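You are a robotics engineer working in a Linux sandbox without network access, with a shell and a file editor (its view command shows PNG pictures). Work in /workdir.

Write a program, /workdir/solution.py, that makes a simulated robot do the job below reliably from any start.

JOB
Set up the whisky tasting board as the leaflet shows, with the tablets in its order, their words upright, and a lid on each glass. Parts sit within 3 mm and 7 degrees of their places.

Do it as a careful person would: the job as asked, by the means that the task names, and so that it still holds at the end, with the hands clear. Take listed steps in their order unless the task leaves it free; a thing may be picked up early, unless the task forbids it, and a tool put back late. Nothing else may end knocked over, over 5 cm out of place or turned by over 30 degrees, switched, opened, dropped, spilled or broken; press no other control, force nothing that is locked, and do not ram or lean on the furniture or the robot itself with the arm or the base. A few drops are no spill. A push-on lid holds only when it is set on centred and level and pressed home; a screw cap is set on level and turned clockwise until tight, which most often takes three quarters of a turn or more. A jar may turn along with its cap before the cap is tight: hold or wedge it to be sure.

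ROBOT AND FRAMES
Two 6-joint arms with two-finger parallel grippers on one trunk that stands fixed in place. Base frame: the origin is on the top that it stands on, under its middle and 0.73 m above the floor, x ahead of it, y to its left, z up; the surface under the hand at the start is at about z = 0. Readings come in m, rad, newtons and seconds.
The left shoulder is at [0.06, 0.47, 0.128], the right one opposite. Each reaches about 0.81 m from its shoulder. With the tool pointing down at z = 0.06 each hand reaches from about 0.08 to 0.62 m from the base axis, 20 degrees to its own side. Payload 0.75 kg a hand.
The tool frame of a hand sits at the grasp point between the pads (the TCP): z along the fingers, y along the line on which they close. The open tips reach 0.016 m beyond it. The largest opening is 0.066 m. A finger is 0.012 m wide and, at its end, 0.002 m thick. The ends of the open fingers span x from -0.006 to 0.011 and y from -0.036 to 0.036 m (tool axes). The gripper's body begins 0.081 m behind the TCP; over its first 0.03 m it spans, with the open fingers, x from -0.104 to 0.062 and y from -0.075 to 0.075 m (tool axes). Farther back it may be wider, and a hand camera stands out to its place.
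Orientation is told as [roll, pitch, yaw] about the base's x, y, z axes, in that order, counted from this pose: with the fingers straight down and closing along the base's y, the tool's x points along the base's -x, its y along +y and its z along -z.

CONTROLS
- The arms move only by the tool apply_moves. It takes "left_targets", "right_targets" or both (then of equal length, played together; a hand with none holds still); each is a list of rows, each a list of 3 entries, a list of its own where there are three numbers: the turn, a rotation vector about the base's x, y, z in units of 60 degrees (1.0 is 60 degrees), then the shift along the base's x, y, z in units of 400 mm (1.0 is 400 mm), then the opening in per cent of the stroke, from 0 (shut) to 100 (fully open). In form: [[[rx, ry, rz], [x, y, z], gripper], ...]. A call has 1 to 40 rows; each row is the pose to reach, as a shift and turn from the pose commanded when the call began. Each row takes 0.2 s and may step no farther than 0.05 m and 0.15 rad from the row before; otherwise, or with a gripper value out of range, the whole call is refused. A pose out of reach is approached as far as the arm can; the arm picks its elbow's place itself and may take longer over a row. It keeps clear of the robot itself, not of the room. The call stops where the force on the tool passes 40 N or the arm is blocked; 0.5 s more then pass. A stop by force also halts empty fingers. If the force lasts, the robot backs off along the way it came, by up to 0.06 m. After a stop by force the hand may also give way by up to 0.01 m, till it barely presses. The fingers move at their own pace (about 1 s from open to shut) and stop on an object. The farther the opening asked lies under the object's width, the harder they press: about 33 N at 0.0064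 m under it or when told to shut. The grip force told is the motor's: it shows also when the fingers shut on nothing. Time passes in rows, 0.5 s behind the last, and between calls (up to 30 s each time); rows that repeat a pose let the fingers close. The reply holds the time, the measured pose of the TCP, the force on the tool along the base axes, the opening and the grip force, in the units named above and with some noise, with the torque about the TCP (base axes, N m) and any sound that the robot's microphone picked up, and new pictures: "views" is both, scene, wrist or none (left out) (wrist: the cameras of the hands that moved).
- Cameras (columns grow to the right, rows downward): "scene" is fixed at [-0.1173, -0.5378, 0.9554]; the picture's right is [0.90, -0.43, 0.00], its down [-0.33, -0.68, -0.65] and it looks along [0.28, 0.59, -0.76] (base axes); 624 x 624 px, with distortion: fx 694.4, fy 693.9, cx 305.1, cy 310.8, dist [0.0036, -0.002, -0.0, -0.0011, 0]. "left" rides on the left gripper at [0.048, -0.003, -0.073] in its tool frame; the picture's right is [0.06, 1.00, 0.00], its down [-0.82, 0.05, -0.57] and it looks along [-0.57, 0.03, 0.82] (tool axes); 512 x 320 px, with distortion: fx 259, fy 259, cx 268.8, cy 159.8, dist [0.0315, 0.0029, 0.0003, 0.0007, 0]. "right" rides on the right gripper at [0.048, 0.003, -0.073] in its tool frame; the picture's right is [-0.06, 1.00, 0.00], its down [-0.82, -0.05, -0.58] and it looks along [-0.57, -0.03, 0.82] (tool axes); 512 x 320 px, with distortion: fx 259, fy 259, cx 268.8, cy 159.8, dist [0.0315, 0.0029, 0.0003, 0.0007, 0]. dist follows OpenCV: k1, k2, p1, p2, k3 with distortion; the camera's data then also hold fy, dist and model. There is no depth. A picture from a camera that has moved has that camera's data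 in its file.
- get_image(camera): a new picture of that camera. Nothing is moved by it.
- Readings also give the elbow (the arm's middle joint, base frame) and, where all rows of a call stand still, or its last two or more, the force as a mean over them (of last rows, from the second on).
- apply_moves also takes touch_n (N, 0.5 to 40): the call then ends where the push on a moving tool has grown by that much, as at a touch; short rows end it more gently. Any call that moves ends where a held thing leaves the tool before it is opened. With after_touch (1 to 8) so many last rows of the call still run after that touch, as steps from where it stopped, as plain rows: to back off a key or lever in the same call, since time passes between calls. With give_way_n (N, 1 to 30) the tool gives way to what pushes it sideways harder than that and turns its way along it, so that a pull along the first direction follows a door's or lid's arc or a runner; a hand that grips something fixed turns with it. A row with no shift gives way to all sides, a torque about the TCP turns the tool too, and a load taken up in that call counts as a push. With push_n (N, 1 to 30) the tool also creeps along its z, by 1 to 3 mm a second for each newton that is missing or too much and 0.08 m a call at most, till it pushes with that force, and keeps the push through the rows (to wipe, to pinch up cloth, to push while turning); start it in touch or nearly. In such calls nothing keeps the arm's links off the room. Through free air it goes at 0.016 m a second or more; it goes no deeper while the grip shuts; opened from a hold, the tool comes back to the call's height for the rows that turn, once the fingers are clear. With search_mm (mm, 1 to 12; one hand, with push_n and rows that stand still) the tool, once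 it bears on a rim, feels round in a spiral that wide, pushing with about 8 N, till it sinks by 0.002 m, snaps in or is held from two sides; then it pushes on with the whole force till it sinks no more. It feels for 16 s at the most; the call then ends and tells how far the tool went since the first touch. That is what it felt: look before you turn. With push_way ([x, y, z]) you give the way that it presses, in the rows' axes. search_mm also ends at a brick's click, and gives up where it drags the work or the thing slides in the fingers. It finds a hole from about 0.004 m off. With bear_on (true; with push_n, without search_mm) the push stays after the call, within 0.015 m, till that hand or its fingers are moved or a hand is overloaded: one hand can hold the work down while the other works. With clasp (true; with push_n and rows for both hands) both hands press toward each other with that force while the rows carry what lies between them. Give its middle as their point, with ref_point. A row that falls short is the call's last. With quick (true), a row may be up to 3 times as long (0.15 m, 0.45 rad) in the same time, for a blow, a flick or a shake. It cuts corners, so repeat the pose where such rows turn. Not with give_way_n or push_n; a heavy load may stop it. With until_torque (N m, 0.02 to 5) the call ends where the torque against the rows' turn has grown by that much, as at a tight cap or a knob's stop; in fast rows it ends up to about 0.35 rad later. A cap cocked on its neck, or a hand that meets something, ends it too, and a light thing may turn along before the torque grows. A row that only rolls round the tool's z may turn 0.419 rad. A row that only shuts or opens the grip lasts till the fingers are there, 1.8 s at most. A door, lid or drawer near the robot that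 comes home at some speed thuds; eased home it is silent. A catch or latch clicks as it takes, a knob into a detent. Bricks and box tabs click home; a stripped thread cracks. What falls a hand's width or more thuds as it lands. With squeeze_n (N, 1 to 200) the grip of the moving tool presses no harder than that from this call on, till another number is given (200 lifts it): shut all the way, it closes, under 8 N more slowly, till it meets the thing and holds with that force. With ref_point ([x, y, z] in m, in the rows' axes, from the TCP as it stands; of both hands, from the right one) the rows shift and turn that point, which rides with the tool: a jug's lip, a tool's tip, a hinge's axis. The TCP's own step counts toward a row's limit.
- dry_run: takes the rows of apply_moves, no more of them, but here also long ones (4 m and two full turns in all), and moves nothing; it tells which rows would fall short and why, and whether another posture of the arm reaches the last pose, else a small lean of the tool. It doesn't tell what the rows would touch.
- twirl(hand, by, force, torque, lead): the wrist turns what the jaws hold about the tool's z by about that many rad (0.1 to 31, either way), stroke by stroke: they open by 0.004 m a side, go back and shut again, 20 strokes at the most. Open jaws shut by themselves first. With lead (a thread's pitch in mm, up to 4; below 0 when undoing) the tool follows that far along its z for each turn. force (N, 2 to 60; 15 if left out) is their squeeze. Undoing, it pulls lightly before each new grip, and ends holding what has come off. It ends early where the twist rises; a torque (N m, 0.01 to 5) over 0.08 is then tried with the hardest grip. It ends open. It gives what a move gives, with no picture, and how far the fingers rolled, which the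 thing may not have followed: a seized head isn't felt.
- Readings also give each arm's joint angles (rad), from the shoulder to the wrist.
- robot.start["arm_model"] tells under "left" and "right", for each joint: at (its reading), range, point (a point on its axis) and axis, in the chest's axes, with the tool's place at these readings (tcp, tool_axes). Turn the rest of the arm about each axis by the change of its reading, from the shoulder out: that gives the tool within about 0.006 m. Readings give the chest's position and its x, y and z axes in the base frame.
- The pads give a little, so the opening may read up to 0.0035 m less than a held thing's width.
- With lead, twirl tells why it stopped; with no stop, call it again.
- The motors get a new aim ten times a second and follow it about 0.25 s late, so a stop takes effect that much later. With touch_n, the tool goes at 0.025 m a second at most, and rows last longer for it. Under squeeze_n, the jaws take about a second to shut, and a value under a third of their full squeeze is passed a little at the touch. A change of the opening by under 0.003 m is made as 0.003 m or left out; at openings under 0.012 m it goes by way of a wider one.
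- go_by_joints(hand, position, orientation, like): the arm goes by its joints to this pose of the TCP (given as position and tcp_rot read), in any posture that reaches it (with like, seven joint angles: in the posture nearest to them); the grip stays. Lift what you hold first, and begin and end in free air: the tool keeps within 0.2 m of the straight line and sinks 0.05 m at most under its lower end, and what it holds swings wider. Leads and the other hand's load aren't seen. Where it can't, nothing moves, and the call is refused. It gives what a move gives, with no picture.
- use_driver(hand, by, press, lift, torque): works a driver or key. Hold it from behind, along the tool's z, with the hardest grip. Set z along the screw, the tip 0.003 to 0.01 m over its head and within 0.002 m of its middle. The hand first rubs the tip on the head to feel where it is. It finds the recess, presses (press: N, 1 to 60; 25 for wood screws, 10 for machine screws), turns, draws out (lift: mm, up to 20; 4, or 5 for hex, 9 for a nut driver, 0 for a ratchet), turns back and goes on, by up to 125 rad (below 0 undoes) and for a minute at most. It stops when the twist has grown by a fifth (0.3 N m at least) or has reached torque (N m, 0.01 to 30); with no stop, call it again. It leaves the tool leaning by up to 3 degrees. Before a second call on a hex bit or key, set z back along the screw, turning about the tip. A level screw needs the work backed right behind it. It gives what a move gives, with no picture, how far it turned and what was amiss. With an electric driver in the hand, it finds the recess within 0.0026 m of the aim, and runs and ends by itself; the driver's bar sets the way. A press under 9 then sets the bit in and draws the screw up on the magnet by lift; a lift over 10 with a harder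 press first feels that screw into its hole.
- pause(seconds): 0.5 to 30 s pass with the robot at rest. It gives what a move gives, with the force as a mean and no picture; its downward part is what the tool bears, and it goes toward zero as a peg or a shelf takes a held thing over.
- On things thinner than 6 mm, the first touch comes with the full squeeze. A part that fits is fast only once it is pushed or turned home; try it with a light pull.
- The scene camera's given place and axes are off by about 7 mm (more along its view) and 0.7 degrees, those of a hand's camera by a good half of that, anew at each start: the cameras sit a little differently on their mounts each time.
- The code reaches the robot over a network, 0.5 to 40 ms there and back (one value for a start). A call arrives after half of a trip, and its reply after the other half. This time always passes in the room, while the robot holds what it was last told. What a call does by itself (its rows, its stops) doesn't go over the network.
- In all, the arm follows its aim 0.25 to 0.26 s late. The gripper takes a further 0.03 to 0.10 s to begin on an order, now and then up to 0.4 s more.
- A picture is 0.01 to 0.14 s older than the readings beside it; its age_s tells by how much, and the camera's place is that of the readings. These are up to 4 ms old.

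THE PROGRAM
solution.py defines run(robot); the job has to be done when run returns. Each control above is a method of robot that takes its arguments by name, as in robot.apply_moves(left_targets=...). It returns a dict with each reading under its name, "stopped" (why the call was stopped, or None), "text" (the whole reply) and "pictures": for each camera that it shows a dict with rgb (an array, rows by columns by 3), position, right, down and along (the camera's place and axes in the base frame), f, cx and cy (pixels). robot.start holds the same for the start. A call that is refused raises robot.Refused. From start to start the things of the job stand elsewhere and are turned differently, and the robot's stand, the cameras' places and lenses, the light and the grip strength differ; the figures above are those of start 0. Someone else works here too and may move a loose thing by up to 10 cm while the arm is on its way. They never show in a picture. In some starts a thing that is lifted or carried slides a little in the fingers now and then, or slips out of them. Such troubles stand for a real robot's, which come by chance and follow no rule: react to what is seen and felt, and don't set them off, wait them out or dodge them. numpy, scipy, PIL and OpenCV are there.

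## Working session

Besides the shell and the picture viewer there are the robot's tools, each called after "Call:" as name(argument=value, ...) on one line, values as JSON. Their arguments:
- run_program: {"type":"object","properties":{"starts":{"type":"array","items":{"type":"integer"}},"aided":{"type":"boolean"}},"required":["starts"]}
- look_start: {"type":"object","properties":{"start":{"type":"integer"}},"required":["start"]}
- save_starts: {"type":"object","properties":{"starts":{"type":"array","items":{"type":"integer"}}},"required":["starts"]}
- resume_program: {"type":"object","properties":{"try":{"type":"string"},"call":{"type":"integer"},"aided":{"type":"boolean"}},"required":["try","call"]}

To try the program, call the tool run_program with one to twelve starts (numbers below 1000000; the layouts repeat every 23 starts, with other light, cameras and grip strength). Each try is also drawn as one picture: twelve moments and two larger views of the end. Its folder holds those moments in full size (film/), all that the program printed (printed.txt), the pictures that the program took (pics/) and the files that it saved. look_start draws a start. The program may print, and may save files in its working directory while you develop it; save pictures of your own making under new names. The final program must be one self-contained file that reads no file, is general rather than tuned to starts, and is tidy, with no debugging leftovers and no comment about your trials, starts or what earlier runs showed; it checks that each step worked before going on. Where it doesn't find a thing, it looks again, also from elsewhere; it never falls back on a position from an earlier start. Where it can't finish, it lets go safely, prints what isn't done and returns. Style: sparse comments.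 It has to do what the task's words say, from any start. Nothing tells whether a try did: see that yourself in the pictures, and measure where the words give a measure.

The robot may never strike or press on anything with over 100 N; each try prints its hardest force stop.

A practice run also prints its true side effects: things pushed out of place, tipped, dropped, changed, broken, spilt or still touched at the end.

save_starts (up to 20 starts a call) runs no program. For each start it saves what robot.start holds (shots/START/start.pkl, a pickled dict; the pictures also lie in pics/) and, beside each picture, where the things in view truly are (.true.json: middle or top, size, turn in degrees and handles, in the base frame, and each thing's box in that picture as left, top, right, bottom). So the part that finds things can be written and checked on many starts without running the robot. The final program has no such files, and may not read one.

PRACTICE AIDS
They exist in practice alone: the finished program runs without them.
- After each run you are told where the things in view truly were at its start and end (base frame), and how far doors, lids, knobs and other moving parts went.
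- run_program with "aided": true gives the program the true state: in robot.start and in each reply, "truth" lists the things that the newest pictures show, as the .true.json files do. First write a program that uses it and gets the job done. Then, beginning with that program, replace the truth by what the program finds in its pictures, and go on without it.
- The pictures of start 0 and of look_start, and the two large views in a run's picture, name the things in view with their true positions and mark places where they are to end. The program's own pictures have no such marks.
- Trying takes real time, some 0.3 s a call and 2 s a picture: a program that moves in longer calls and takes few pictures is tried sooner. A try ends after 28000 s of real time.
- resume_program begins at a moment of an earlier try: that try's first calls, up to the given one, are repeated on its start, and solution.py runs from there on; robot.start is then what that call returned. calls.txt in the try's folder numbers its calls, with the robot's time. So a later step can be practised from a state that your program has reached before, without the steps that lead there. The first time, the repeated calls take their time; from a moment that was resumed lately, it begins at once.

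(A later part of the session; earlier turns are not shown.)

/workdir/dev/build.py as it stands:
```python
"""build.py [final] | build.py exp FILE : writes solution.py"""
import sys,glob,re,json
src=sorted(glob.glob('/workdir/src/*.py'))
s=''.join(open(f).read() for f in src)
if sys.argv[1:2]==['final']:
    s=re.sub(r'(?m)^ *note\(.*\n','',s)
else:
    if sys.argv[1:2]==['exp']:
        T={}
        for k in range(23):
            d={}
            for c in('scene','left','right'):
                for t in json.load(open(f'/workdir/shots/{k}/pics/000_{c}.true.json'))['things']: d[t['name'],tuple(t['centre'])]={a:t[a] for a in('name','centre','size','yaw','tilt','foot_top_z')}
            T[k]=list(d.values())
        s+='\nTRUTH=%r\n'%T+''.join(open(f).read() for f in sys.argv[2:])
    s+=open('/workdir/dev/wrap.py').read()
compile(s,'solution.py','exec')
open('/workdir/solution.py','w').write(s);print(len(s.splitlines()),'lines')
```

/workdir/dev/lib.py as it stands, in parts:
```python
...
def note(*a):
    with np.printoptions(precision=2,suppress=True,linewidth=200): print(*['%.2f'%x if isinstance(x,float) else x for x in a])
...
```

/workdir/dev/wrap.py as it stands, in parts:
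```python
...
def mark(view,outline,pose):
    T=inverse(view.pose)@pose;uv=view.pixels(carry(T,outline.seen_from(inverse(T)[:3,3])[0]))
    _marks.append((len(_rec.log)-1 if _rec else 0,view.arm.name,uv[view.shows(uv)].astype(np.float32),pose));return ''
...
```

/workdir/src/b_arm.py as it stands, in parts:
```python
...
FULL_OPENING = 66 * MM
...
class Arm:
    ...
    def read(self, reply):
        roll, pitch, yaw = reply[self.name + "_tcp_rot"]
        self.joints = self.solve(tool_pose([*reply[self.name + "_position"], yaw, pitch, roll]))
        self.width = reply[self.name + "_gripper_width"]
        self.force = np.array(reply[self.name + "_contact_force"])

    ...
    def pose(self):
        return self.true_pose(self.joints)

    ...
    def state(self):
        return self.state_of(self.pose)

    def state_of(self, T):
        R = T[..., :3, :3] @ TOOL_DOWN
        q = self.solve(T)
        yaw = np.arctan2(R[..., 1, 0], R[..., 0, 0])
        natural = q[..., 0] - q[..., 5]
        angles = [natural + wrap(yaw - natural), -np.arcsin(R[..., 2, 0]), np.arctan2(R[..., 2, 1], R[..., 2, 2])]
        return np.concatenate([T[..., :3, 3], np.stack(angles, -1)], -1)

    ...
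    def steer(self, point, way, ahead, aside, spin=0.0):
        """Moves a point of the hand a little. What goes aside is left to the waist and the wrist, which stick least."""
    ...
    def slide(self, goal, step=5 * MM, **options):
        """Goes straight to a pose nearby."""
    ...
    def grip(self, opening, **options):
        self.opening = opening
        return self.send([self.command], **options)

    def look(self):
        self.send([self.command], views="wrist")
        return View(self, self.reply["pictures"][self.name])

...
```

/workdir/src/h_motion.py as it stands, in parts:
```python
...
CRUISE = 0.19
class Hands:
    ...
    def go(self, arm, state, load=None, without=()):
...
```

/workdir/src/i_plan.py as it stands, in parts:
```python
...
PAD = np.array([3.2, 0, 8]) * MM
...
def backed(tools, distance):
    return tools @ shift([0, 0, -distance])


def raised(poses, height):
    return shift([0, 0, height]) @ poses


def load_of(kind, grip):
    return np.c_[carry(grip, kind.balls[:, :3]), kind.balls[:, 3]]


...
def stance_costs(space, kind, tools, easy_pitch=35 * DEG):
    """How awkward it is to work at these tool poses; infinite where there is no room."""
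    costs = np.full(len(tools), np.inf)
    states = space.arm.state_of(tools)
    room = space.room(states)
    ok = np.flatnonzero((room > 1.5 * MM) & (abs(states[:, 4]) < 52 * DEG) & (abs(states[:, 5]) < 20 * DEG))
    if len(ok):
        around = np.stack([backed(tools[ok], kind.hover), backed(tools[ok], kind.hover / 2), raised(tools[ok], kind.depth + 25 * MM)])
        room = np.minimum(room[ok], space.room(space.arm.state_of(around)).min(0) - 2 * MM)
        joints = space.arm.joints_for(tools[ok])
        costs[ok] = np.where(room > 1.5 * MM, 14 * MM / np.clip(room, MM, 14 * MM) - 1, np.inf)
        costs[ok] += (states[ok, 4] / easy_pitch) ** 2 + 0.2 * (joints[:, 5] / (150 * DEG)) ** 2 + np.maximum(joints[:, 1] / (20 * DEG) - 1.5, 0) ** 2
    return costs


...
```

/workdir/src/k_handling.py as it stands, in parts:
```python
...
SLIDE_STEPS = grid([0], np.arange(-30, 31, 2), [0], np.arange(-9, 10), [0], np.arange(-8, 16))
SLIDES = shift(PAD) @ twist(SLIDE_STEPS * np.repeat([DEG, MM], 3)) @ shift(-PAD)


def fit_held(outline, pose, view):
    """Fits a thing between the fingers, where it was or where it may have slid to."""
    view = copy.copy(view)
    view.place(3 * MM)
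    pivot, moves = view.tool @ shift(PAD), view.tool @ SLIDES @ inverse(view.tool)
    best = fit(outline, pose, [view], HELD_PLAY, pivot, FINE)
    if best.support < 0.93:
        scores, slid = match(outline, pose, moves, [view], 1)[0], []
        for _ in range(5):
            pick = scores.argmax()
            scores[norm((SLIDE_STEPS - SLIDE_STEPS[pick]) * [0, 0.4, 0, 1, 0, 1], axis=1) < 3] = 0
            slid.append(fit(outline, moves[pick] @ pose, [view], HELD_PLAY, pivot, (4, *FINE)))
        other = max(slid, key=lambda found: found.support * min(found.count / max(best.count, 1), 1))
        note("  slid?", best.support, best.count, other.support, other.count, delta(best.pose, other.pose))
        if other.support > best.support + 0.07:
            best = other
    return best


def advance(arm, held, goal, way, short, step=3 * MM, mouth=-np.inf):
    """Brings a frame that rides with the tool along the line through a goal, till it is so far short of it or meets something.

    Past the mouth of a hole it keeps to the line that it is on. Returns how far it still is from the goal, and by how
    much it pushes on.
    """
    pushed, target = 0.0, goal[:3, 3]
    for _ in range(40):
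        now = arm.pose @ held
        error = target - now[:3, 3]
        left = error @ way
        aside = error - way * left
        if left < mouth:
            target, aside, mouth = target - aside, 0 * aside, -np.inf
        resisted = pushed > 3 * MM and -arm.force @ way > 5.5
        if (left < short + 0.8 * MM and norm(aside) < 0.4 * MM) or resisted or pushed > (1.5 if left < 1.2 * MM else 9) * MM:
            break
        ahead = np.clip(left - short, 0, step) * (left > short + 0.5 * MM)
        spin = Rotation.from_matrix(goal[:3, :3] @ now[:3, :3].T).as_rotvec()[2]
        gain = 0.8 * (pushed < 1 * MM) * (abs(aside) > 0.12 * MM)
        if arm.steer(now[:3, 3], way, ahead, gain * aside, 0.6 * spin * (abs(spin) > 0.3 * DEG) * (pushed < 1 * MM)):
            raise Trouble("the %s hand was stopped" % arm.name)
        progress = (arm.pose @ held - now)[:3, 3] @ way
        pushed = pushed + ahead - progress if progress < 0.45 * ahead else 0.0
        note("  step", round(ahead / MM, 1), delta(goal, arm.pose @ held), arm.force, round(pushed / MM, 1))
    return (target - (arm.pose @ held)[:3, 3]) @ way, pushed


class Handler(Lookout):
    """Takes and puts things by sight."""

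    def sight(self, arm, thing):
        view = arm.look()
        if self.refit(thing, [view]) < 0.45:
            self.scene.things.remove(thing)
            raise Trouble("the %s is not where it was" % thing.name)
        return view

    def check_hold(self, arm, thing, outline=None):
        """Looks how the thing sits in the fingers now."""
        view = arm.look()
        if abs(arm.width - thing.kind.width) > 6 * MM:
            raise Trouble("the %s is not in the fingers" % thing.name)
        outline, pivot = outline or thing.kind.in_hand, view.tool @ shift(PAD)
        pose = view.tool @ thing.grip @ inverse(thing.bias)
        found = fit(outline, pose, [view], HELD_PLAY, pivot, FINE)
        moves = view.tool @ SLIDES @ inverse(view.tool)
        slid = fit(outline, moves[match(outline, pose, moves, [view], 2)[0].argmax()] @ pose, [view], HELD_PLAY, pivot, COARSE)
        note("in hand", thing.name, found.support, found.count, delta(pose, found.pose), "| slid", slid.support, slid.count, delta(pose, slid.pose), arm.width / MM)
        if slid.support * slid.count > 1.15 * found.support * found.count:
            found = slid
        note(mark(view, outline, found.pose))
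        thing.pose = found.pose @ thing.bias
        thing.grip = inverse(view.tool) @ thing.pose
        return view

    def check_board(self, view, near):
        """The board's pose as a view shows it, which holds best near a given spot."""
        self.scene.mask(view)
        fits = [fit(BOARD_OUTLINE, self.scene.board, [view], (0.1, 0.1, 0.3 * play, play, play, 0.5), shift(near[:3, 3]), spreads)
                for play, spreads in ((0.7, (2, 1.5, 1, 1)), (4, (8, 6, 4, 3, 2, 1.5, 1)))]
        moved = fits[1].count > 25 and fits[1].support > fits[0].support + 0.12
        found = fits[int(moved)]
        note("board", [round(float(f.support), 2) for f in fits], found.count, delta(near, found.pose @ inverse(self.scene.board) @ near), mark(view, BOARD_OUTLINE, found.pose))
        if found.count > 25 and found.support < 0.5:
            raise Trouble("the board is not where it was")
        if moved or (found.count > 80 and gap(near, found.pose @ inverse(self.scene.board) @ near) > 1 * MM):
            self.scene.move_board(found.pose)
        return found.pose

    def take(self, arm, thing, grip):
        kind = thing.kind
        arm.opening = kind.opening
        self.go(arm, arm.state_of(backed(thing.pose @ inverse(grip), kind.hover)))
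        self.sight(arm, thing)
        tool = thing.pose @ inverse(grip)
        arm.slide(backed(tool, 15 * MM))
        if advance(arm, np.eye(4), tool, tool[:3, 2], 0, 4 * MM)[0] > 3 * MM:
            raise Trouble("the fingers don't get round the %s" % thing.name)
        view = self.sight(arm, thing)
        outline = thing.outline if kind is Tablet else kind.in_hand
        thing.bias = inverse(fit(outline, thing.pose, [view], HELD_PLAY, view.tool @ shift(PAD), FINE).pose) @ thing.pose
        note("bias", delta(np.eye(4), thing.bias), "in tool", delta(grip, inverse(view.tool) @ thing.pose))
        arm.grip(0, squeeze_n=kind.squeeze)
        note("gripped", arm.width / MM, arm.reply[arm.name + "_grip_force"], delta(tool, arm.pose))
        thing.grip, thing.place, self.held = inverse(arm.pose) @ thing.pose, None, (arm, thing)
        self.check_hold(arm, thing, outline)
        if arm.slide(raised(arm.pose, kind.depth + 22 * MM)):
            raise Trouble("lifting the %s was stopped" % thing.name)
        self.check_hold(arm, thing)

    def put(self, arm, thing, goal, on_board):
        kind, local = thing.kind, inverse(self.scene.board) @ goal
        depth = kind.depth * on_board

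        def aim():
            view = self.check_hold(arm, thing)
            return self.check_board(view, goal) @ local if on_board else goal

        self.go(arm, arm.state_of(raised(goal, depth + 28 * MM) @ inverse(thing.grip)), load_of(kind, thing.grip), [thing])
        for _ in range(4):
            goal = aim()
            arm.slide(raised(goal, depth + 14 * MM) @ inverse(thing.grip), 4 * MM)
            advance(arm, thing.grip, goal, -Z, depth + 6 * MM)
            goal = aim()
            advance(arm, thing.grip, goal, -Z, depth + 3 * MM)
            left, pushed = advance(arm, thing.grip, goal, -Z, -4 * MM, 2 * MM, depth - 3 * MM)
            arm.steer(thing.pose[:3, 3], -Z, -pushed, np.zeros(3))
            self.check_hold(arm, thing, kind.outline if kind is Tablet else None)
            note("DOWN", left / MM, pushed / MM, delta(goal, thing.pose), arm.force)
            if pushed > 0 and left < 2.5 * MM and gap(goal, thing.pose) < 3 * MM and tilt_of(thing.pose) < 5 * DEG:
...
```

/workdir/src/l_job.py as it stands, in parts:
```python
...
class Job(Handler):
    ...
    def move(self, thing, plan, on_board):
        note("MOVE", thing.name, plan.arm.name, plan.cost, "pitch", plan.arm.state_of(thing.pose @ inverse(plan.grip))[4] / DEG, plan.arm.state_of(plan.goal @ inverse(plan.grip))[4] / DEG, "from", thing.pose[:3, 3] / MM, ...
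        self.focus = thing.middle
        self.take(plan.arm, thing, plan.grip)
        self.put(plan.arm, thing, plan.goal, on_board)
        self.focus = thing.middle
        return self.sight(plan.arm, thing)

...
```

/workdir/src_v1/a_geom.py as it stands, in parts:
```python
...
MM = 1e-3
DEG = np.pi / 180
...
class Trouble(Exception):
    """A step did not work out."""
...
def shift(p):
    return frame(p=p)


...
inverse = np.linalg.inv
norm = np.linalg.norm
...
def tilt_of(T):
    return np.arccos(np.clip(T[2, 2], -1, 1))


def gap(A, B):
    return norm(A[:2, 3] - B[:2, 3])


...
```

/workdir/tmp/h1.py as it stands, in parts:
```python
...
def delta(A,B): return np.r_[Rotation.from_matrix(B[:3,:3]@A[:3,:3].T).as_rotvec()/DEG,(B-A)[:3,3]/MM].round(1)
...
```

```bash
cd /workdir && python3 - <<'E'
import re
p='src/k_handling.py';s=open(p).read()
a=s.index('def advance(');b=s.index('class Handler')
s=s[:a]+'''def advance(arm, held, goal, way, short, step=3 * MM, mouth=-np.inf):
    """Brings a frame that rides with the tool along the line through a goal, till it is so far short of it or meets something.

    It enters the mouth of a hole only when in line, and within it keeps to the line that it is on. Returns how far it
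    still is from the goal, and by how much it pushes on.
    """
    pushed, waits, target = 0.0, 0, goal[:3, 3]
    for _ in range(40):
        now = arm.pose @ held
        error = target - now[:3, 3]
        left = error @ way
        aside = error - way * left
        if left < mouth - 2.5 * MM:
            target, aside, mouth = target - aside, 0 * aside, -np.inf
        in_line, there = norm(aside) < (0.6 + 0.06 * waits) * MM, left < short + 1 * MM
        resisted = pushed > 3 * MM and -arm.force @ way > 5.5
        if (there and in_line) or waits > 7 or resisted or pushed > (1.5 if left < 1.2 * MM else 9) * MM:
            break
        waiting = there or (left < mouth + 3.5 * MM and not in_line)
        ahead, waits = 0.0 if waiting else min(left - short, step), waits + waiting
        spin = Rotation.from_matrix(goal[:3, :3] @ now[:3, :3].T).as_rotvec()[2]
        loose = pushed < 1 * MM or -arm.force @ way < 5
        aside *= 0.7 * loose * (abs(aside) > 0.25 * MM)
        if arm.steer(now[:3, 3], way, ahead, aside, 0.6 * spin * (abs(spin) > 0.4 * DEG) * loose):
            raise Trouble("the %s hand was stopped" % arm.name)
        progress = (arm.pose @ held - now)[:3, 3] @ way
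        pushed = max(pushed + ahead - progress, 0) if progress < max(0.45 * ahead, 0.5 * MM) else 0.0
        note("  step", round(ahead / MM, 1), delta(goal, arm.pose @ held), arm.force, round(pushed / MM, 1))
    return (target - (arm.pose @ held)[:3, 3]) @ way, pushed


'''+s[b:]
a=s.index('    def check_hold(');b=s.index('    def check_board')
s=s[:a]+'''    def feel_hold(self, arm, thing):
        if abs(arm.width - thing.kind.width) > 6 * MM:
            raise Trouble("the %s is not in the fingers" % thing.name)
        thing.pose = arm.pose @ thing.grip

    def check_hold(self, arm, thing):
        """Looks how the thing sits in the fingers now."""
        view = arm.look()
        self.feel_hold(arm, thing)
        found = fit_held(thing.kind.in_hand, thing.pose @ inverse(thing.bias), view)
        note("in hand", thing.name, found.support, found.count, delta(thing.pose, found.pose @ thing.bias), arm.width / MM, mark(view, thing.kind.in_hand, found.pose))
        thing.pose = found.pose @ thing.bias
        thing.grip = inverse(view.tool) @ thing.pose
        return view

'''+s[b:]
a=s.index('    def take(')
s=s[:a]+'''    def take(self, arm, thing, grip):
        kind = thing.kind
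        arm.opening = kind.opening
        self.go(arm, arm.state_of(backed(thing.pose @ inverse(grip), kind.hover)))
        self.sight(arm, thing)
        tool = thing.pose @ inverse(grip)
        arm.slide(backed(tool, 15 * MM))
        if advance(arm, np.eye(4), tool, tool[:3, 2], 0.5 * MM, 4 * MM)[0] > 3.5 * MM:
            raise Trouble("the fingers don't get round the %s" % thing.name)
        view = self.sight(arm, thing)
        if kind is Glass:
            thing.bias = inverse(fit_held(kind.in_hand, thing.pose, view, False).pose) @ thing.pose
        note("bias", delta(np.eye(4), thing.bias), "in tool", delta(grip, inverse(view.tool) @ thing.pose))
        arm.grip(0, squeeze_n=kind.squeeze)
        note("gripped", arm.width / MM, arm.reply[arm.name + "_grip_force"], delta(tool, arm.pose))
        self.held = Hold(arm, thing, thing.pose)
        thing.grip, thing.place = inverse(arm.pose) @ thing.pose, None
        self.feel_hold(arm, thing)
        if arm.slide(raised(arm.pose, kind.depth + 22 * MM)):
            raise Trouble("lifting the %s was stopped" % thing.name)
        self.check_hold(arm, thing)

    def put(self, arm, thing, goal, depth, on_board):
        """Lowers the held thing to a goal that lies so deep in a hole, and lets it go once it bears there."""
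        kind, local = thing.kind, inverse(self.scene.board) @ goal

        def aim():
            view = self.check_hold(arm, thing)
            return self.check_board(view, goal) @ local if on_board else goal

        self.go(arm, arm.state_of(raised(goal, depth + 28 * MM) @ inverse(thing.grip)), load_of(kind, thing.grip), [thing])
        for _ in range(4):
            goal = aim()
            arm.slide(raised(goal, depth + 16 * MM) @ inverse(thing.grip), 4 * MM)
            advance(arm, thing.grip, goal, -Z, depth + 7 * MM)
            goal = aim()
            left, pushed = advance(arm, thing.grip, goal, -Z, -4 * MM, 2 * MM, depth or -np.inf)
            arm.steer(thing.pose[:3, 3], -Z, -pushed, np.zeros(3))
            (self.feel_hold if kind is Tablet else self.check_hold)(arm, thing)
            note("DOWN", left / MM, pushed / MM, delta(goal, thing.pose), arm.force)
            if pushed > 0 and left < 2.5 * MM and gap(goal, thing.pose) < 3 * MM and tilt_of(thing.pose) < 5 * DEG:
                return self.release(arm, thing)
            arm.slide(raised(arm.pose, depth + 25 * MM - left))
        raise Trouble("the %s does not go home" % thing.name)

    def release(self, arm, thing):
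        arm.grip(thing.kind.opening)
        note("released", delta(thing.pose, arm.pose @ thing.grip))
        self.held = None
        arm.slide(backed(arm.pose, thing.kind.hover))

    def let_go(self):
        """After a trouble, sets a thing that is still held back where it was, and takes both hands up."""
        if self.held:
            arm, thing, origin = self.held
            try:
                self.feel_hold(arm, thing)
                self.put(arm, thing, origin, 10 * MM * (thing.kind is Tablet), False)
            except Trouble as trouble:
                note("let go", trouble)
                if abs(arm.width - thing.kind.width) < 6 * MM:
                    arm.slide(raised(arm.pose, -arm.pose[2, 3]), touch_n=8)
                self.focus, self.held = arm.pose[:3, 3], None
                self.scene.things.remove(thing)
                arm.grip(FULL_OPENING)
        for arm in self.arms:
            if arm.state[2] < CRUISE - 0.02:
                arm.slide(backed(arm.pose, 0.05))
'''
s=s.replace('def fit_held(outline, pose, view):','def fit_held(outline, pose, view, search=True):').replace('    if best.support < 0.93:','    if search and best.support < 0.93:')
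s=s.replace('''@ shift(-PAD)


def fit_held''','''@ shift(-PAD)

Hold = namedtuple("Hold", "arm thing origin")


def fit_held''')
open(p,'w').write(s)
p='src/l_job.py';s=open(p).read()
s=s.replace("self.put(plan.arm, thing, plan.goal, on_board)","self.put(plan.arm, thing, plan.goal, thing.kind.depth * on_board, on_board)")
open(p,'w').write(s)
p='src/i_plan.py';s=open(p).read()
print([l for l in s.splitlines() if 'easy_pitch) **' in l])
E
grep -n "MOVE\|DOWN\|TROUBLE" runs/011_start0/notes.txt runs/012_start*/notes.txt | cut -c1-170 | head -40
```

```text
['        costs[ok] += (states[ok, 4] / easy_pitch) ** 2 + 0.2 * (joints[:, 5] / (150 * DEG)) ** 2 + np.maximum(joints[:, 1] / (20 * DEG) - 1.5, 0) ** 2']
runs/012_start18/notes.txt:28:69 MOVE yellow tablet left 2.70 pitch 0.00 -0.06 from [219.3  271.33   6.31] to [410.77  15.57   9.  ] True
runs/012_start18/notes.txt:66:105 DOWN -0.25 1.93 [-1.7 20.4 -2.4 -7.2 -0.8 -4.6] [-4.9  7.5 -2.7]
runs/012_start18/notes.txt:96:132 DOWN 13.60 8.00 [ 0.7  1.9  0.2 -6.6 -1.  -4.4] [-1.7  4.  -2.5]
runs/012_start18/notes.txt:121:154 DOWN -0.84 1.77 [-0.8 -4.7 -0.   3.1 -4.1 -3.4] [  4.9 -10.    1.6]
runs/012_start18/notes.txt:168:198 DOWN -5.32 0.19 [  1.2   0.6   0.2  -0.4   1.6 -16.3] [-5.3  9.6 -1.8]
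runs/012_start18/notes.txt:173:201 TROUBLE no way to bring the yellow tablet
runs/012_start18/notes.txt:182:216 TROUBLE no way to bring the yellow tablet
runs/012_start18/notes.txt:190:230 TROUBLE no way to bring the yellow tablet
runs/012_start18/notes.txt:198:244 TROUBLE no way to bring the yellow tablet
runs/012_start3/notes.txt:28:68 MOVE yellow tablet left 1.22 pitch -0.00 0.03 from [218.63 270.06   5.89] to [332.56 301.     9.  ] True
runs/012_start3/notes.txt:72:110 DOWN 5.43 3.23 [ -0.8 -11.5  -0.6   1.7  -0.3  -3.3] [ 2.2 -1.5  3.6]
runs/012_start3/notes.txt:138:173 DOWN -3.84 0.00 [ -0.5  14.   -0.4 -12.    0.2 -12.4] [ 1.1 -0.8  1.9]
runs/012_start3/notes.txt:167:199 DOWN -4.04 0.00 [-0.3 -0.2 -0.2  0.3 -1.1 -6.9] [ 1.  -0.7  2.7]
runs/012_start3/notes.txt:203:232 DOWN -4.52 0.00 [  5.1  11.1   1.  -23.2   4.    3.9] [ 0.9 -0.8  2.3]
runs/012_start3/notes.txt:204:233 TROUBLE the yellow tablet does not go home
runs/012_start3/notes.txt:240:329 TROUBLE nothing was found for the yellow tablet
runs/012_start3/notes.txt:276:422 TROUBLE nothing was found for the yellow tablet
runs/012_start3/notes.txt:312:514 TROUBLE nothing was found for the yellow tablet
runs/012_start47/notes.txt:25:69 MOVE yellow tablet left 1.31 pitch -0.00 -0.02 from [215.54 268.01   5.24] to [310.66 252.8    9.  ] True
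runs/012_start47/notes.txt:69:111 DOWN 3.15 4.29 [-0.8 -1.7  0.3  1.2  0.8 -9.9] [ 1.5  0.1 -0.4]
runs/012_start47/notes.txt:87:126 DOWN -5.47 0.00 [-2.9  7.6  0.2 -4.  -2.8 -8.1] [ 0.5 -1.5  1.9]
runs/012_start47/notes.txt:114:150 DOWN -3.31 0.00 [-0.3 -1.2 -0.1  0.2  0.  -4.5] [ 1.6 -0.7  2.4]
runs/012_start47/notes.txt:168:201 DOWN -4.22 0.00 [-0.1 -1.2  0.2  0.9 -0.6 -4.6] [ 1.5 -0.8  2.1]
runs/012_start47/notes.txt:169:202 TROUBLE the yellow tablet does not go home
runs/012_start47/notes.txt:181:218 MOVE yellow tablet left 2.82 pitch -0.00 -0.00 from [374.4  281.19   5.5 ] to [310.66 252.8    9.  ] True
runs/012_start47/notes.txt:228:262 DOWN -7.11 0.34 [ -0.7   3.3   0.9  -2.1   0.5 -24.4] [ 1.2 -0.9 -1.1]
runs/012_start47/notes.txt:233:265 TROUBLE no way to bring the yellow tablet
runs/012_start47/notes.txt:244:280 TROUBLE no way to bring the yellow tablet
runs/012_start47/notes.txt:254:294 TROUBLE no way to bring the yellow tablet
runs/012_start9/notes.txt:32:68 MOVE yellow tablet left 1.29 pitch 0.00 0.00 from [263.92 321.44   4.52] to [317.9  331.02   9.  ] True
runs/012_start9/notes.txt:70:104 DOWN -4.08 0.00 [-0.  -0.6  0.1  1.1 -0.4 -4.5] [0.5 0.8 2.1]
runs/012_start9/notes.txt:136:167 DOWN -9.40 0.00 [ -1.1 -12.1   0.3   5.4  -0.4 -23.4] [ 2.3 -1.8  0.7]
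runs/012_start9/notes.txt:171:199 DOWN -4.48 0.00 [ -5.8  33.2   1.7 -10.6   0.8  -0.5] [-0.2 -0.2  1.7]
runs/012_start9/notes.txt:202:227 DOWN -4.48 0.00 [ 1.7 -1.5 -0.2 -1.3  1.1 -4.9] [ 1.2 -0.6  1.5]
runs/012_start9/notes.txt:203:228 TROUBLE the yellow tablet does not go home
runs/012_start9/notes.txt:226:284 TROUBLE no way to bring the yellow tablet
runs/012_start9/notes.txt:235:298 TROUBLE no way to bring the yellow tablet
runs/012_start9/notes.txt:244:312 TROUBLE no way to bring the yellow tablet
```

```bash
cd /workdir && sed -i 's|np.maximum(joints\[:, 1\] / (20 \* DEG) - 1.5, 0) \*\* 2|np.maximum(joints[:, 1] / (20 * DEG) - 1.5, 0) ** 2\n        costs[ok] += np.maximum(3.5 - joints[:, 2] / (15 * DEG), 0) ** 2|' src/i_plan.py && python3 dev/build.py
```

```text
1771 lines
```

Call:
run_program(starts=[3,9,18])

```text
start 3: the program ran to its end; ended at 1049 s after 815 calls; force stops 0; side effects: none; picture: runs/013_start3/film.png
truly, at the start (base frame, m): tasting board middle [0.37, 0.177, 0.012], turned -89.0 degrees; nosing glass middle [0.096, 0.194, 0.063], turned 102.0 degrees; nosing lid middle [0.245, 0.089, 0.013], turned 88.0 degrees; yellow tablet middle [0.213, 0.27, 0.027], turned -90.0 degrees; nosing glass middle [0.486, 0.428, 0.063], turned -5.0 degrees; nosing lid middle [0.06, 0.097, 0.013], turned 44.0 degrees; red tablet middle [0.213, 0.2, 0.027], turned -90.0 degrees; nosing glass middle [0.223, -0.007, 0.063], turned 84.0 degrees; nosing lid middle [0.116, -0.074, 0.013], turned 170.0 degrees; blue tablet middle [0.213, 0.34, 0.027], turned -90.0 degrees; little jug middle [0.143, 0.105, 0.034], turned 80.0 degrees; perished seal middle [0.408, -0.49, 0.004], turned 90.0 degrees; optic top middle [0.408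, -0.41, 0.01], turned 90.0 degrees; sight glass middle [0.408, -0.33, 0.026], turned 90.0 degrees; new seal middle [0.278, -0.49, 0.004], turned 90.0 degrees; optic leaflet middle [0.577, -0.37, 0.133], turned -90.0 degrees
truly, at the end (base frame, m): tasting board middle [0.37, 0.177, 0.012], turned -89.0 degrees; nosing glass middle [0.385, 0.304, 0.077], turned 102.0 degrees; nosing lid middle [0.39, 0.143, 0.145], turned 90.0 degrees; yellow tablet middle [0.326, 0.302, 0.031], turned -89.0 degrees; nosing glass middle [0.389, 0.142, 0.077], turned -1.0 degrees; nosing lid middle [0.046, 0.094, 0.013], turned 54.0 degrees; red tablet middle [0.328, 0.222, 0.031], turned -89.0 degrees; nosing glass middle [0.387, 0.224, 0.077], turned 87.0 degrees; nosing lid middle [0.116, -0.074, 0.013], turned 170.0 degrees; blue tablet middle [0.33, 0.142, 0.031], turned -89.0 degrees; little jug middle [0.143, 0.105, 0.034], turned 80.0 degrees; optic top middle [0.408, -0.41, 0.01], turned 90.0 degrees; sight glass middle [0.408, -0.33, 0.026], turned 90.0 degrees; new seal middle [0.278, -0.49, 0.004], turned 90.0 degrees; perished seal middle [0.408, -0.49, 0.004], turned 90.0 degrees; optic leaflet middle [0.577, -0.37, 0.133], turned -90.0 degrees

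start 9: the program ran to its end; ended at 965 s after 765 calls; force stops 0; side effects: none; picture: runs/013_start9/film.png
truly, at the start (base frame, m): tasting board middle [0.359, 0.205, 0.012], turned -89.0 degrees; nosing glass middle [0.331, 0.457, 0.028], turned -113.0 degrees; nosing lid middle [0.199, 0.217, 0.013], turned 76.0 degrees; yellow tablet middle [0.263, 0.32, 0.027], turned -90.0 degrees; nosing glass middle [0.385, 0.49, 0.063], turned 128.0 degrees; nosing lid middle [0.127, 0.26, 0.013], turned 84.0 degrees; red tablet middle [0.263, 0.25, 0.027], turned -90.0 degrees; nosing glass middle [0.49, -0.064, 0.063], turned -4.0 degrees; nosing lid middle [0.477, 0.141, 0.013], turned 163.0 degrees; blue tablet middle [0.263, 0.39, 0.027], turned -90.0 degrees; little jug middle [0.31, -0.069, 0.034], turned -20.0 degrees; perished seal middle [0.458, -0.44, 0.004], turned 90.0 degrees; optic top middle [0.458, -0.36, 0.01], turned 90.0 degrees; sight glass middle [0.458, -0.28, 0.026], turned 90.0 degrees; optic leaflet middle [0.627, -0.32, 0.133], turned -90.0 degrees; corked nut middle [0.458, -0.21, 0.021], turned 90.0 degrees
truly, at the end (base frame, m): tasting board middle [0.359, 0.205, 0.012], turned -89.0 degrees; nosing glass middle [0.375, 0.331, 0.077], turned -69.0 degrees; nosing lid middle [0.378, 0.171, 0.145], turned 76.0 degrees; yellow tablet middle [0.317, 0.33, 0.031], turned -89.0 degrees; nosing glass middle [0.377, 0.17, 0.077], turned 128.0 degrees; nosing lid middle [0.377, 0.251, 0.145], turned 85.0 degrees; red tablet middle [0.318, 0.25, 0.031], turned -89.0 degrees; nosing glass middle [0.376, 0.251, 0.077], turned -7.0 degrees; nosing lid middle [0.376, 0.331, 0.145], turned 162.0 degrees; blue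 tablet middle [0.319, 0.17, 0.031], turned -89.0 degrees; little jug middle [0.362, 0.072, 0.048], turned -88.0 degrees; new seal middle [0.328, -0.44, 0.004], turned 90.0 degrees; perished seal middle [0.458, -0.44, 0.004], turned 90.0 degrees; optic top middle [0.458, -0.36, 0.01], turned 90.0 degrees; sight glass middle [0.458, -0.28, 0.026], turned 90.0 degrees; optic leaflet middle [0.627, -0.32, 0.133], turned -90.0 degrees

start 18: the program ran to its end; ended at 788 s after 592 calls; force stops 0; side effects: none; picture: runs/013_start18/film.png
truly, at the start (base frame, m): tasting board middle [0.35, 0.134, 0.012], turned 96.0 degrees; nosing glass middle [0.294, 0.365, 0.063], turned 30.0 degrees; nosing lid middle [0.073, 0.228, 0.013], turned -112.0 degrees; yellow tablet middle [0.213, 0.27, 0.027], turned -90.0 degrees; nosing glass middle [0.41, 0.412, 0.063], turned 41.0 degrees; nosing lid middle [0.382, -0.175, 0.013], turned 34.0 degrees; red tablet middle [0.213, 0.2, 0.027], turned -90.0 degrees; nosing glass middle [0.171, 0.111, 0.063], turned -157.0 degrees; nosing lid middle [0.117, -0.094, 0.013], turned 137.0 degrees; blue tablet middle [0.213, 0.34, 0.027], turned -90.0 degrees; little jug middle [0.28, -0.104, 0.034], turned 119.0 degrees; scrap tray middle [0.278, -0.235, 0.011], turned -90.0 degrees; tasting board leaflet middle [0.577, 0.16, 0.133], turned -90.0 degrees; corked nut middle [0.408, -0.26, 0.021], turned 90.0 degrees; sight glass middle [0.408, -0.33, 0.026], turned 90.0 degrees
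truly, at the end (base frame, m): tasting board middle [0.35, 0.134, 0.012], turned 96.0 degrees; nosing glass middle [0.337, 0.089, 0.077], turned 21.0 degrees; nosing lid middle [0.346, 0.009, 0.145], turned -148.0 degrees; yellow tablet middle [0.404, 0.015, 0.031], turned 96.0 degrees; nosing glass middle [0.327, 0.166, 0.077], turned 29.0 degrees; nosing lid middle [0.327, 0.166, 0.145], turned 31.0 degrees; red tablet middle [0.395, 0.095, 0.031], turned -83.0 degrees; nosing glass middle [0.346, 0.009, 0.077], turned -152.0 degrees; nosing lid middle [0.336, 0.089, 0.145], turned 146.0 degrees; blue tablet middle [0.386, 0.173, 0.031], turned -83.0 degrees; little jug middle [0.335, 0.266, 0.048], turned 97.0 degrees; optic top middle [0.408, -0.41, 0.01], turned 90.0 degrees; new seal middle [0.278, -0.49, 0.004], turned 90.0 degrees; sight glass middle [0.408, -0.33, 0.026], turned 90.0 degrees; perished seal middle [0.408, -0.49, 0.004], turned 90.0 degrees; optic leaflet middle [0.577, -0.37, 0.133], turned -90.0 degrees
```

```bash
cd /workdir; grep -v "found?\|lying?\|tablet?\|obstacle\|  step" runs/013_start3/notes.txt | cut -c1-190 | awk '$1>250' | head -90
```

```text
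253   slid? 0.76 79 0.75 79 [-0.  0. -0. -0. -0.  0.]
253 in hand glass 0.76 79 [ 0.6 -0.8  0.   1.   0.9  2.1] 52.40 
253 DOWN -2.11 1.62 [ 0.4 -1.2 -0.1  0.2  1.6  0.1] [-0.5  1.1  0.3]
254 released [ 0. -0. -0.  0. -0.  0.]
256 refit glass [0.82, 0.81] 86 [ 0.1  0.3  0.4  1.6 -0.4 -1.9] 
256 board [0.88, 0.88] 117 [-0.   0.   0.1  0.6 -0.1 -0.9] 
256 PLACED glass [-0.4 -1.1 90.4  2.6  1.3 -2.3]
256 MOVE glass left 0.02 pitch 0.00 0.48 from [226.52  -7.97  -0.15] to [391.75 222.13  14.  ] True
258 refit glass [0.96, 0.96] 86 [ 0.1  0.   0.   1.6 -1.3 -2.7] 
265 refit glass [0.85, 0.86] 81 [ 0.1 -0.1  0.1  0.5  0.2  1.4] 
265 bias [-0.2 -0.1 -0.   0.3 -0.5 -0.1] in tool [-0.3  0.7  0.1  0.5  0.9 -3.1]
266 gripped 55.20 9.60 [-0.6 -0.2  0.3 -0.9  0.3 -1.9]
268   slid? 0.63 95 0.71 94 [ 0.1  0.2  0.2 -0.4  0.4  0.1]
268 in hand glass 0.71 94 [-0.1 -0.2  0.2 -0.3 -0.3  0.2] 55.20 
270   slid? 0.85 95 0.86 95 [-0. -0. -0.  0. -0. -0.]
270 in hand glass 0.85 95 [-0.   0.  -0.  -0.2 -0.1  0. ] 55.20 
270 board [0.96, 0.96] 26 [ 0.  -0.   0.   0.3 -0.1 -0. ] 
276 in hand glass 0.93 95 [-0.1  0.1 -0.  -0.2 -0.2  0. ] 55.20 
276 board [1.0, 1.0] 21 [ 0.  -0.  -0.   0.7  0.  -0.1] 
293   slid? 0.90 92 0.90 92 [-0.  -0.   0.1  0.  -0.  -0. ]
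293 in hand glass 0.90 92 [-0.8 -1.2  0.   1.7 -1.   0.4] 54.90 
293 DOWN -0.24 1.90 [-1.5 -0.8 -0.1 -0.2 -0.3  0.2] [ 0.9 -0.3 -0.6]
294 released [ 0.2 -0.1 -0.1  0.4  0.7  0. ]
296 refit glass [0.92, 0.92] 86 [ 0.2  0.1  0.   1.6 -2.5 -2.1] 
296 board [1.0, 1.0] 23 [ 0.   0.  -0.   0.5  0.   0.1] 
296 PLACED glass [-1.6  0.4 90.   2.1 -2.8 -2.1]
296 MOVE glass left 0.03 pitch -0.00 1.41 from [393.86 219.33  11.95] to [391.75 222.13  14.  ] True
298 refit glass [0.9, 0.9] 84 [ 0.1 -0.   0.2 -0.5  0.3 -0.2] 
303 refit glass [0.87, 0.87] 77 [ 0.6  0.3  0.1 -0.4  1.2  1.4] 
303 bias [-0.7 -0.5 -0.   1.1 -1.7 -0.2] in tool [ 0.2  1.3 -0.5  2.7 -0.3 -0.3]
304 gripped 54.90 10.30 [-0.7 -0.2 -0.2  0.4 -0.7 -0.1]
306   slid? 0.83 84 0.83 84 [ 0.  -0.  -0.1 -0.   0.  -0. ]
306 in hand glass 0.83 84 [-2.5 -1.  -0.1  2.  -3.   0.4] 54.90 
308   slid? 0.88 84 0.88 84 [-0. -0.  0.  0. -0. -0.]
308 in hand glass 0.88 84 [ 0.  -0.   0.  -0.  -0.  -0.1] 54.90 
308 board [1.0, 1.0] 18 [ 0.  -0.  -0.   0.7  0.   0. ] 
312   slid? 0.89 83 0.89 83 [ 0.  0. -0. -0.  0.  0.]
312 in hand glass 0.89 83 [ 0.   0.   0.  -0.   0.1  0. ] 54.90 
312 board [1.0, 1.0] 18 [-0.  -0.  -0.   0.6 -0.1 -0.2] 
324 in hand glass 0.96 84 [ 0.6 -0.1 -0.   0.1  0.8  0.2] 54.90 
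324 DOWN 8.97 3.48 [-0.  -0.  -0.2 -0.5  0.8  9.3] [ 1.  -1.1  1.9]
326   slid? 0.88 82 0.88 82 [-0. -0. -0.  0. -0. -0.]
326 in hand glass 0.88 82 [-0.2 -0.1  0.   0.1 -0.2  0. ] 54.90 
326 board [1.0, 1.0] 17 [ 0.  -0.  -0.   0.3  0.  -0.1] 
332   slid? 0.92 82 0.92 82 [-0. -0.  0.  0. -0. -0.]
332 in hand glass 0.92 82 [ 0. -0.  0. -0.  0. -0.] 54.90 
332 board [1.0, 1.0] 18 [-0.   0.  -0.   0.5 -0.1  0.1] 
344 in hand glass 0.94 83 [-0.1  0.   0.   0.  -0.2  0.4] 54.90 
344 DOWN 8.24 3.24 [-0.3  0.3 -0.4 -1.5 -0.2  8.9] [ 2.3 -1.6  1.9]
346   slid? 0.82 79 0.83 80 [-0.  -0.   0.   0.  -0.1 -0. ]
346 in hand glass 0.82 79 [-1.  -0.5  0.   0.7 -1.2  0. ] 54.90 
346 board [1.0, 1.0] 17 [ 0.  -0.   0.   0.5  0.  -0.1] 
353   slid? 0.83 79 0.83 79 [ 0. -0. -0.  0.  0.  0.]
353 in hand glass 0.83 79 [-0.   0.   0.  -0.1  0.   0. ] 54.90 
353 board [1.0, 1.0] 18 [-0.   0.  -0.   0.5 -0.1  0. ] 
368   slid? 0.89 77 0.89 77 [-0.  -0.   0.   0.  -0.1 -0. ]
368 in hand glass 0.89 77 [-1.1 -0.6  0.   0.8 -1.3  0.1] 54.90 
368 DOWN -0.20 1.91 [-1.7 -0.5 -0.2  0.2 -0.8 -0.1] [-0.9  1.2 -0.7]
369 released [0.  0.  0.  0.  0.1 0.1]
371 refit glass [0.88, 0.87] 84 [ 0.2  0.1 -0.   0.1 -2.  -2.3] 
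371 board [1.0, 0.97] 30 [-0.   0.   0.1  0.4 -0.1 -0. ] 
371 PLACED glass [-1.5  0.8 89.8  0.8 -2.9 -2.4]
371 MOVE glass left 0.03 pitch 0.00 1.57 from [392.54 219.2   11.59] to [391.75 222.13  14.  ] True
373 refit glass [0.9, 0.9] 84 [ 0.1  0.1 -0.1 -0.1  0.1 -0.2] 
382 refit glass [0.89, 0.89] 76 [ 0.7  0.1  0.2 -0.1  1.4  2. ] 
382 bias [-0.6 -0.3 -0.   0.7 -1.5 -0.2] in tool [-0.1  1.5 -0.4  2.2  0.6 -4.7]
383 gripped 53.90 9.20 [-0.9 -0.2 -0.1 -0.2 -0.  -2.7]
385   slid? 0.62 89 0.89 83 [-1.4 -0.6 -0.   0.6 -1.2  0.4]
385 in hand glass 0.89 83 [-1.9 -1.1 -0.   1.6 -2.3  0.3] 53.60 
387   slid? 0.88 82 0.88 82 [ 0.  0. -0. -0.  0.  0.]
387 in hand glass 0.88 82 [ 0.1  0.1  0.  -0.2  0.2  0. ] 53.60 
387 board [1.0, 1.0] 19 [ 0.  -0.  -0.   0.4  0.  -0. ] 
391   slid? 0.93 82 0.94 82 [-0. -0.  0.  0.  0.  0.]
391 in hand glass 0.93 82 [ 0.1 -0.  -0.   0.1  0.2  0.1] 53.60 
391 board [1.0, 1.0] 18 [ 0.  -0.  -0.   0.6  0.  -0. ] 
407   slid? 0.51 78 0.93 69 [ 1.5  0.9 -0.1 -0.7  1.8  1.8]
407 in hand glass 0.93 69 [ 0.1  0.5 -0.1 -0.6 -0.5  2.8] 52.10 
407 DOWN -3.03 2.04 [-0.7 -0.1 -0.2  1.1 -1.4 -0.4] [ 1.6 -1.8  3.7]
408 released [ 0.1  0.1  0.  -0.6  0.4  0. ]
410 refit glass [0.93, 0.94] 84 [ 0.1 -0.1  0.1 -0.2  0.3 -1.5] 
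410 board [1.0, 1.0] 29 [-0.   0.   0.2  0.3 -0.2  0.1] 
410 PLACED glass [-0.6  0.3 89.9  1.5 -1.1 -1.8]
410 MOVE glass left 0.35 pitch 10.00 10.10 from [101.31 194.82  -0.44] to [390.19 302.12  14.  ] True
412 refit glass [0.89, 0.89] 82 [ 0.1  0.1  0.   0.7 -1.1 -2.8] 
418 refit glass [0.93, 0.93] 54 [ 0.   0.1  0.  -0.1 -0.4  1.2] 
418 bias [ 0.2  0.2 -0.  -0.5  0.6  0.1] in tool [-0.1  0.8 -0.3  0.6  0.2 -1.4]
419 gripped 55.20 9.80 [-0.8  0.1 -0.1 -0.6  1.4 -2.2]
421   slid? 0.73 73 0.75 73 [ 0.2 -0.1 -0.   0.1  0.4  0.1]
421 in hand glass 0.73 73 [ 0.6 -0.   0.1 -0.   1.8  0.2] 55.20 
423   slid? 0.81 72 0.81 72 [ 0.  -0.  -0.2  0.   0.   0. ]
```

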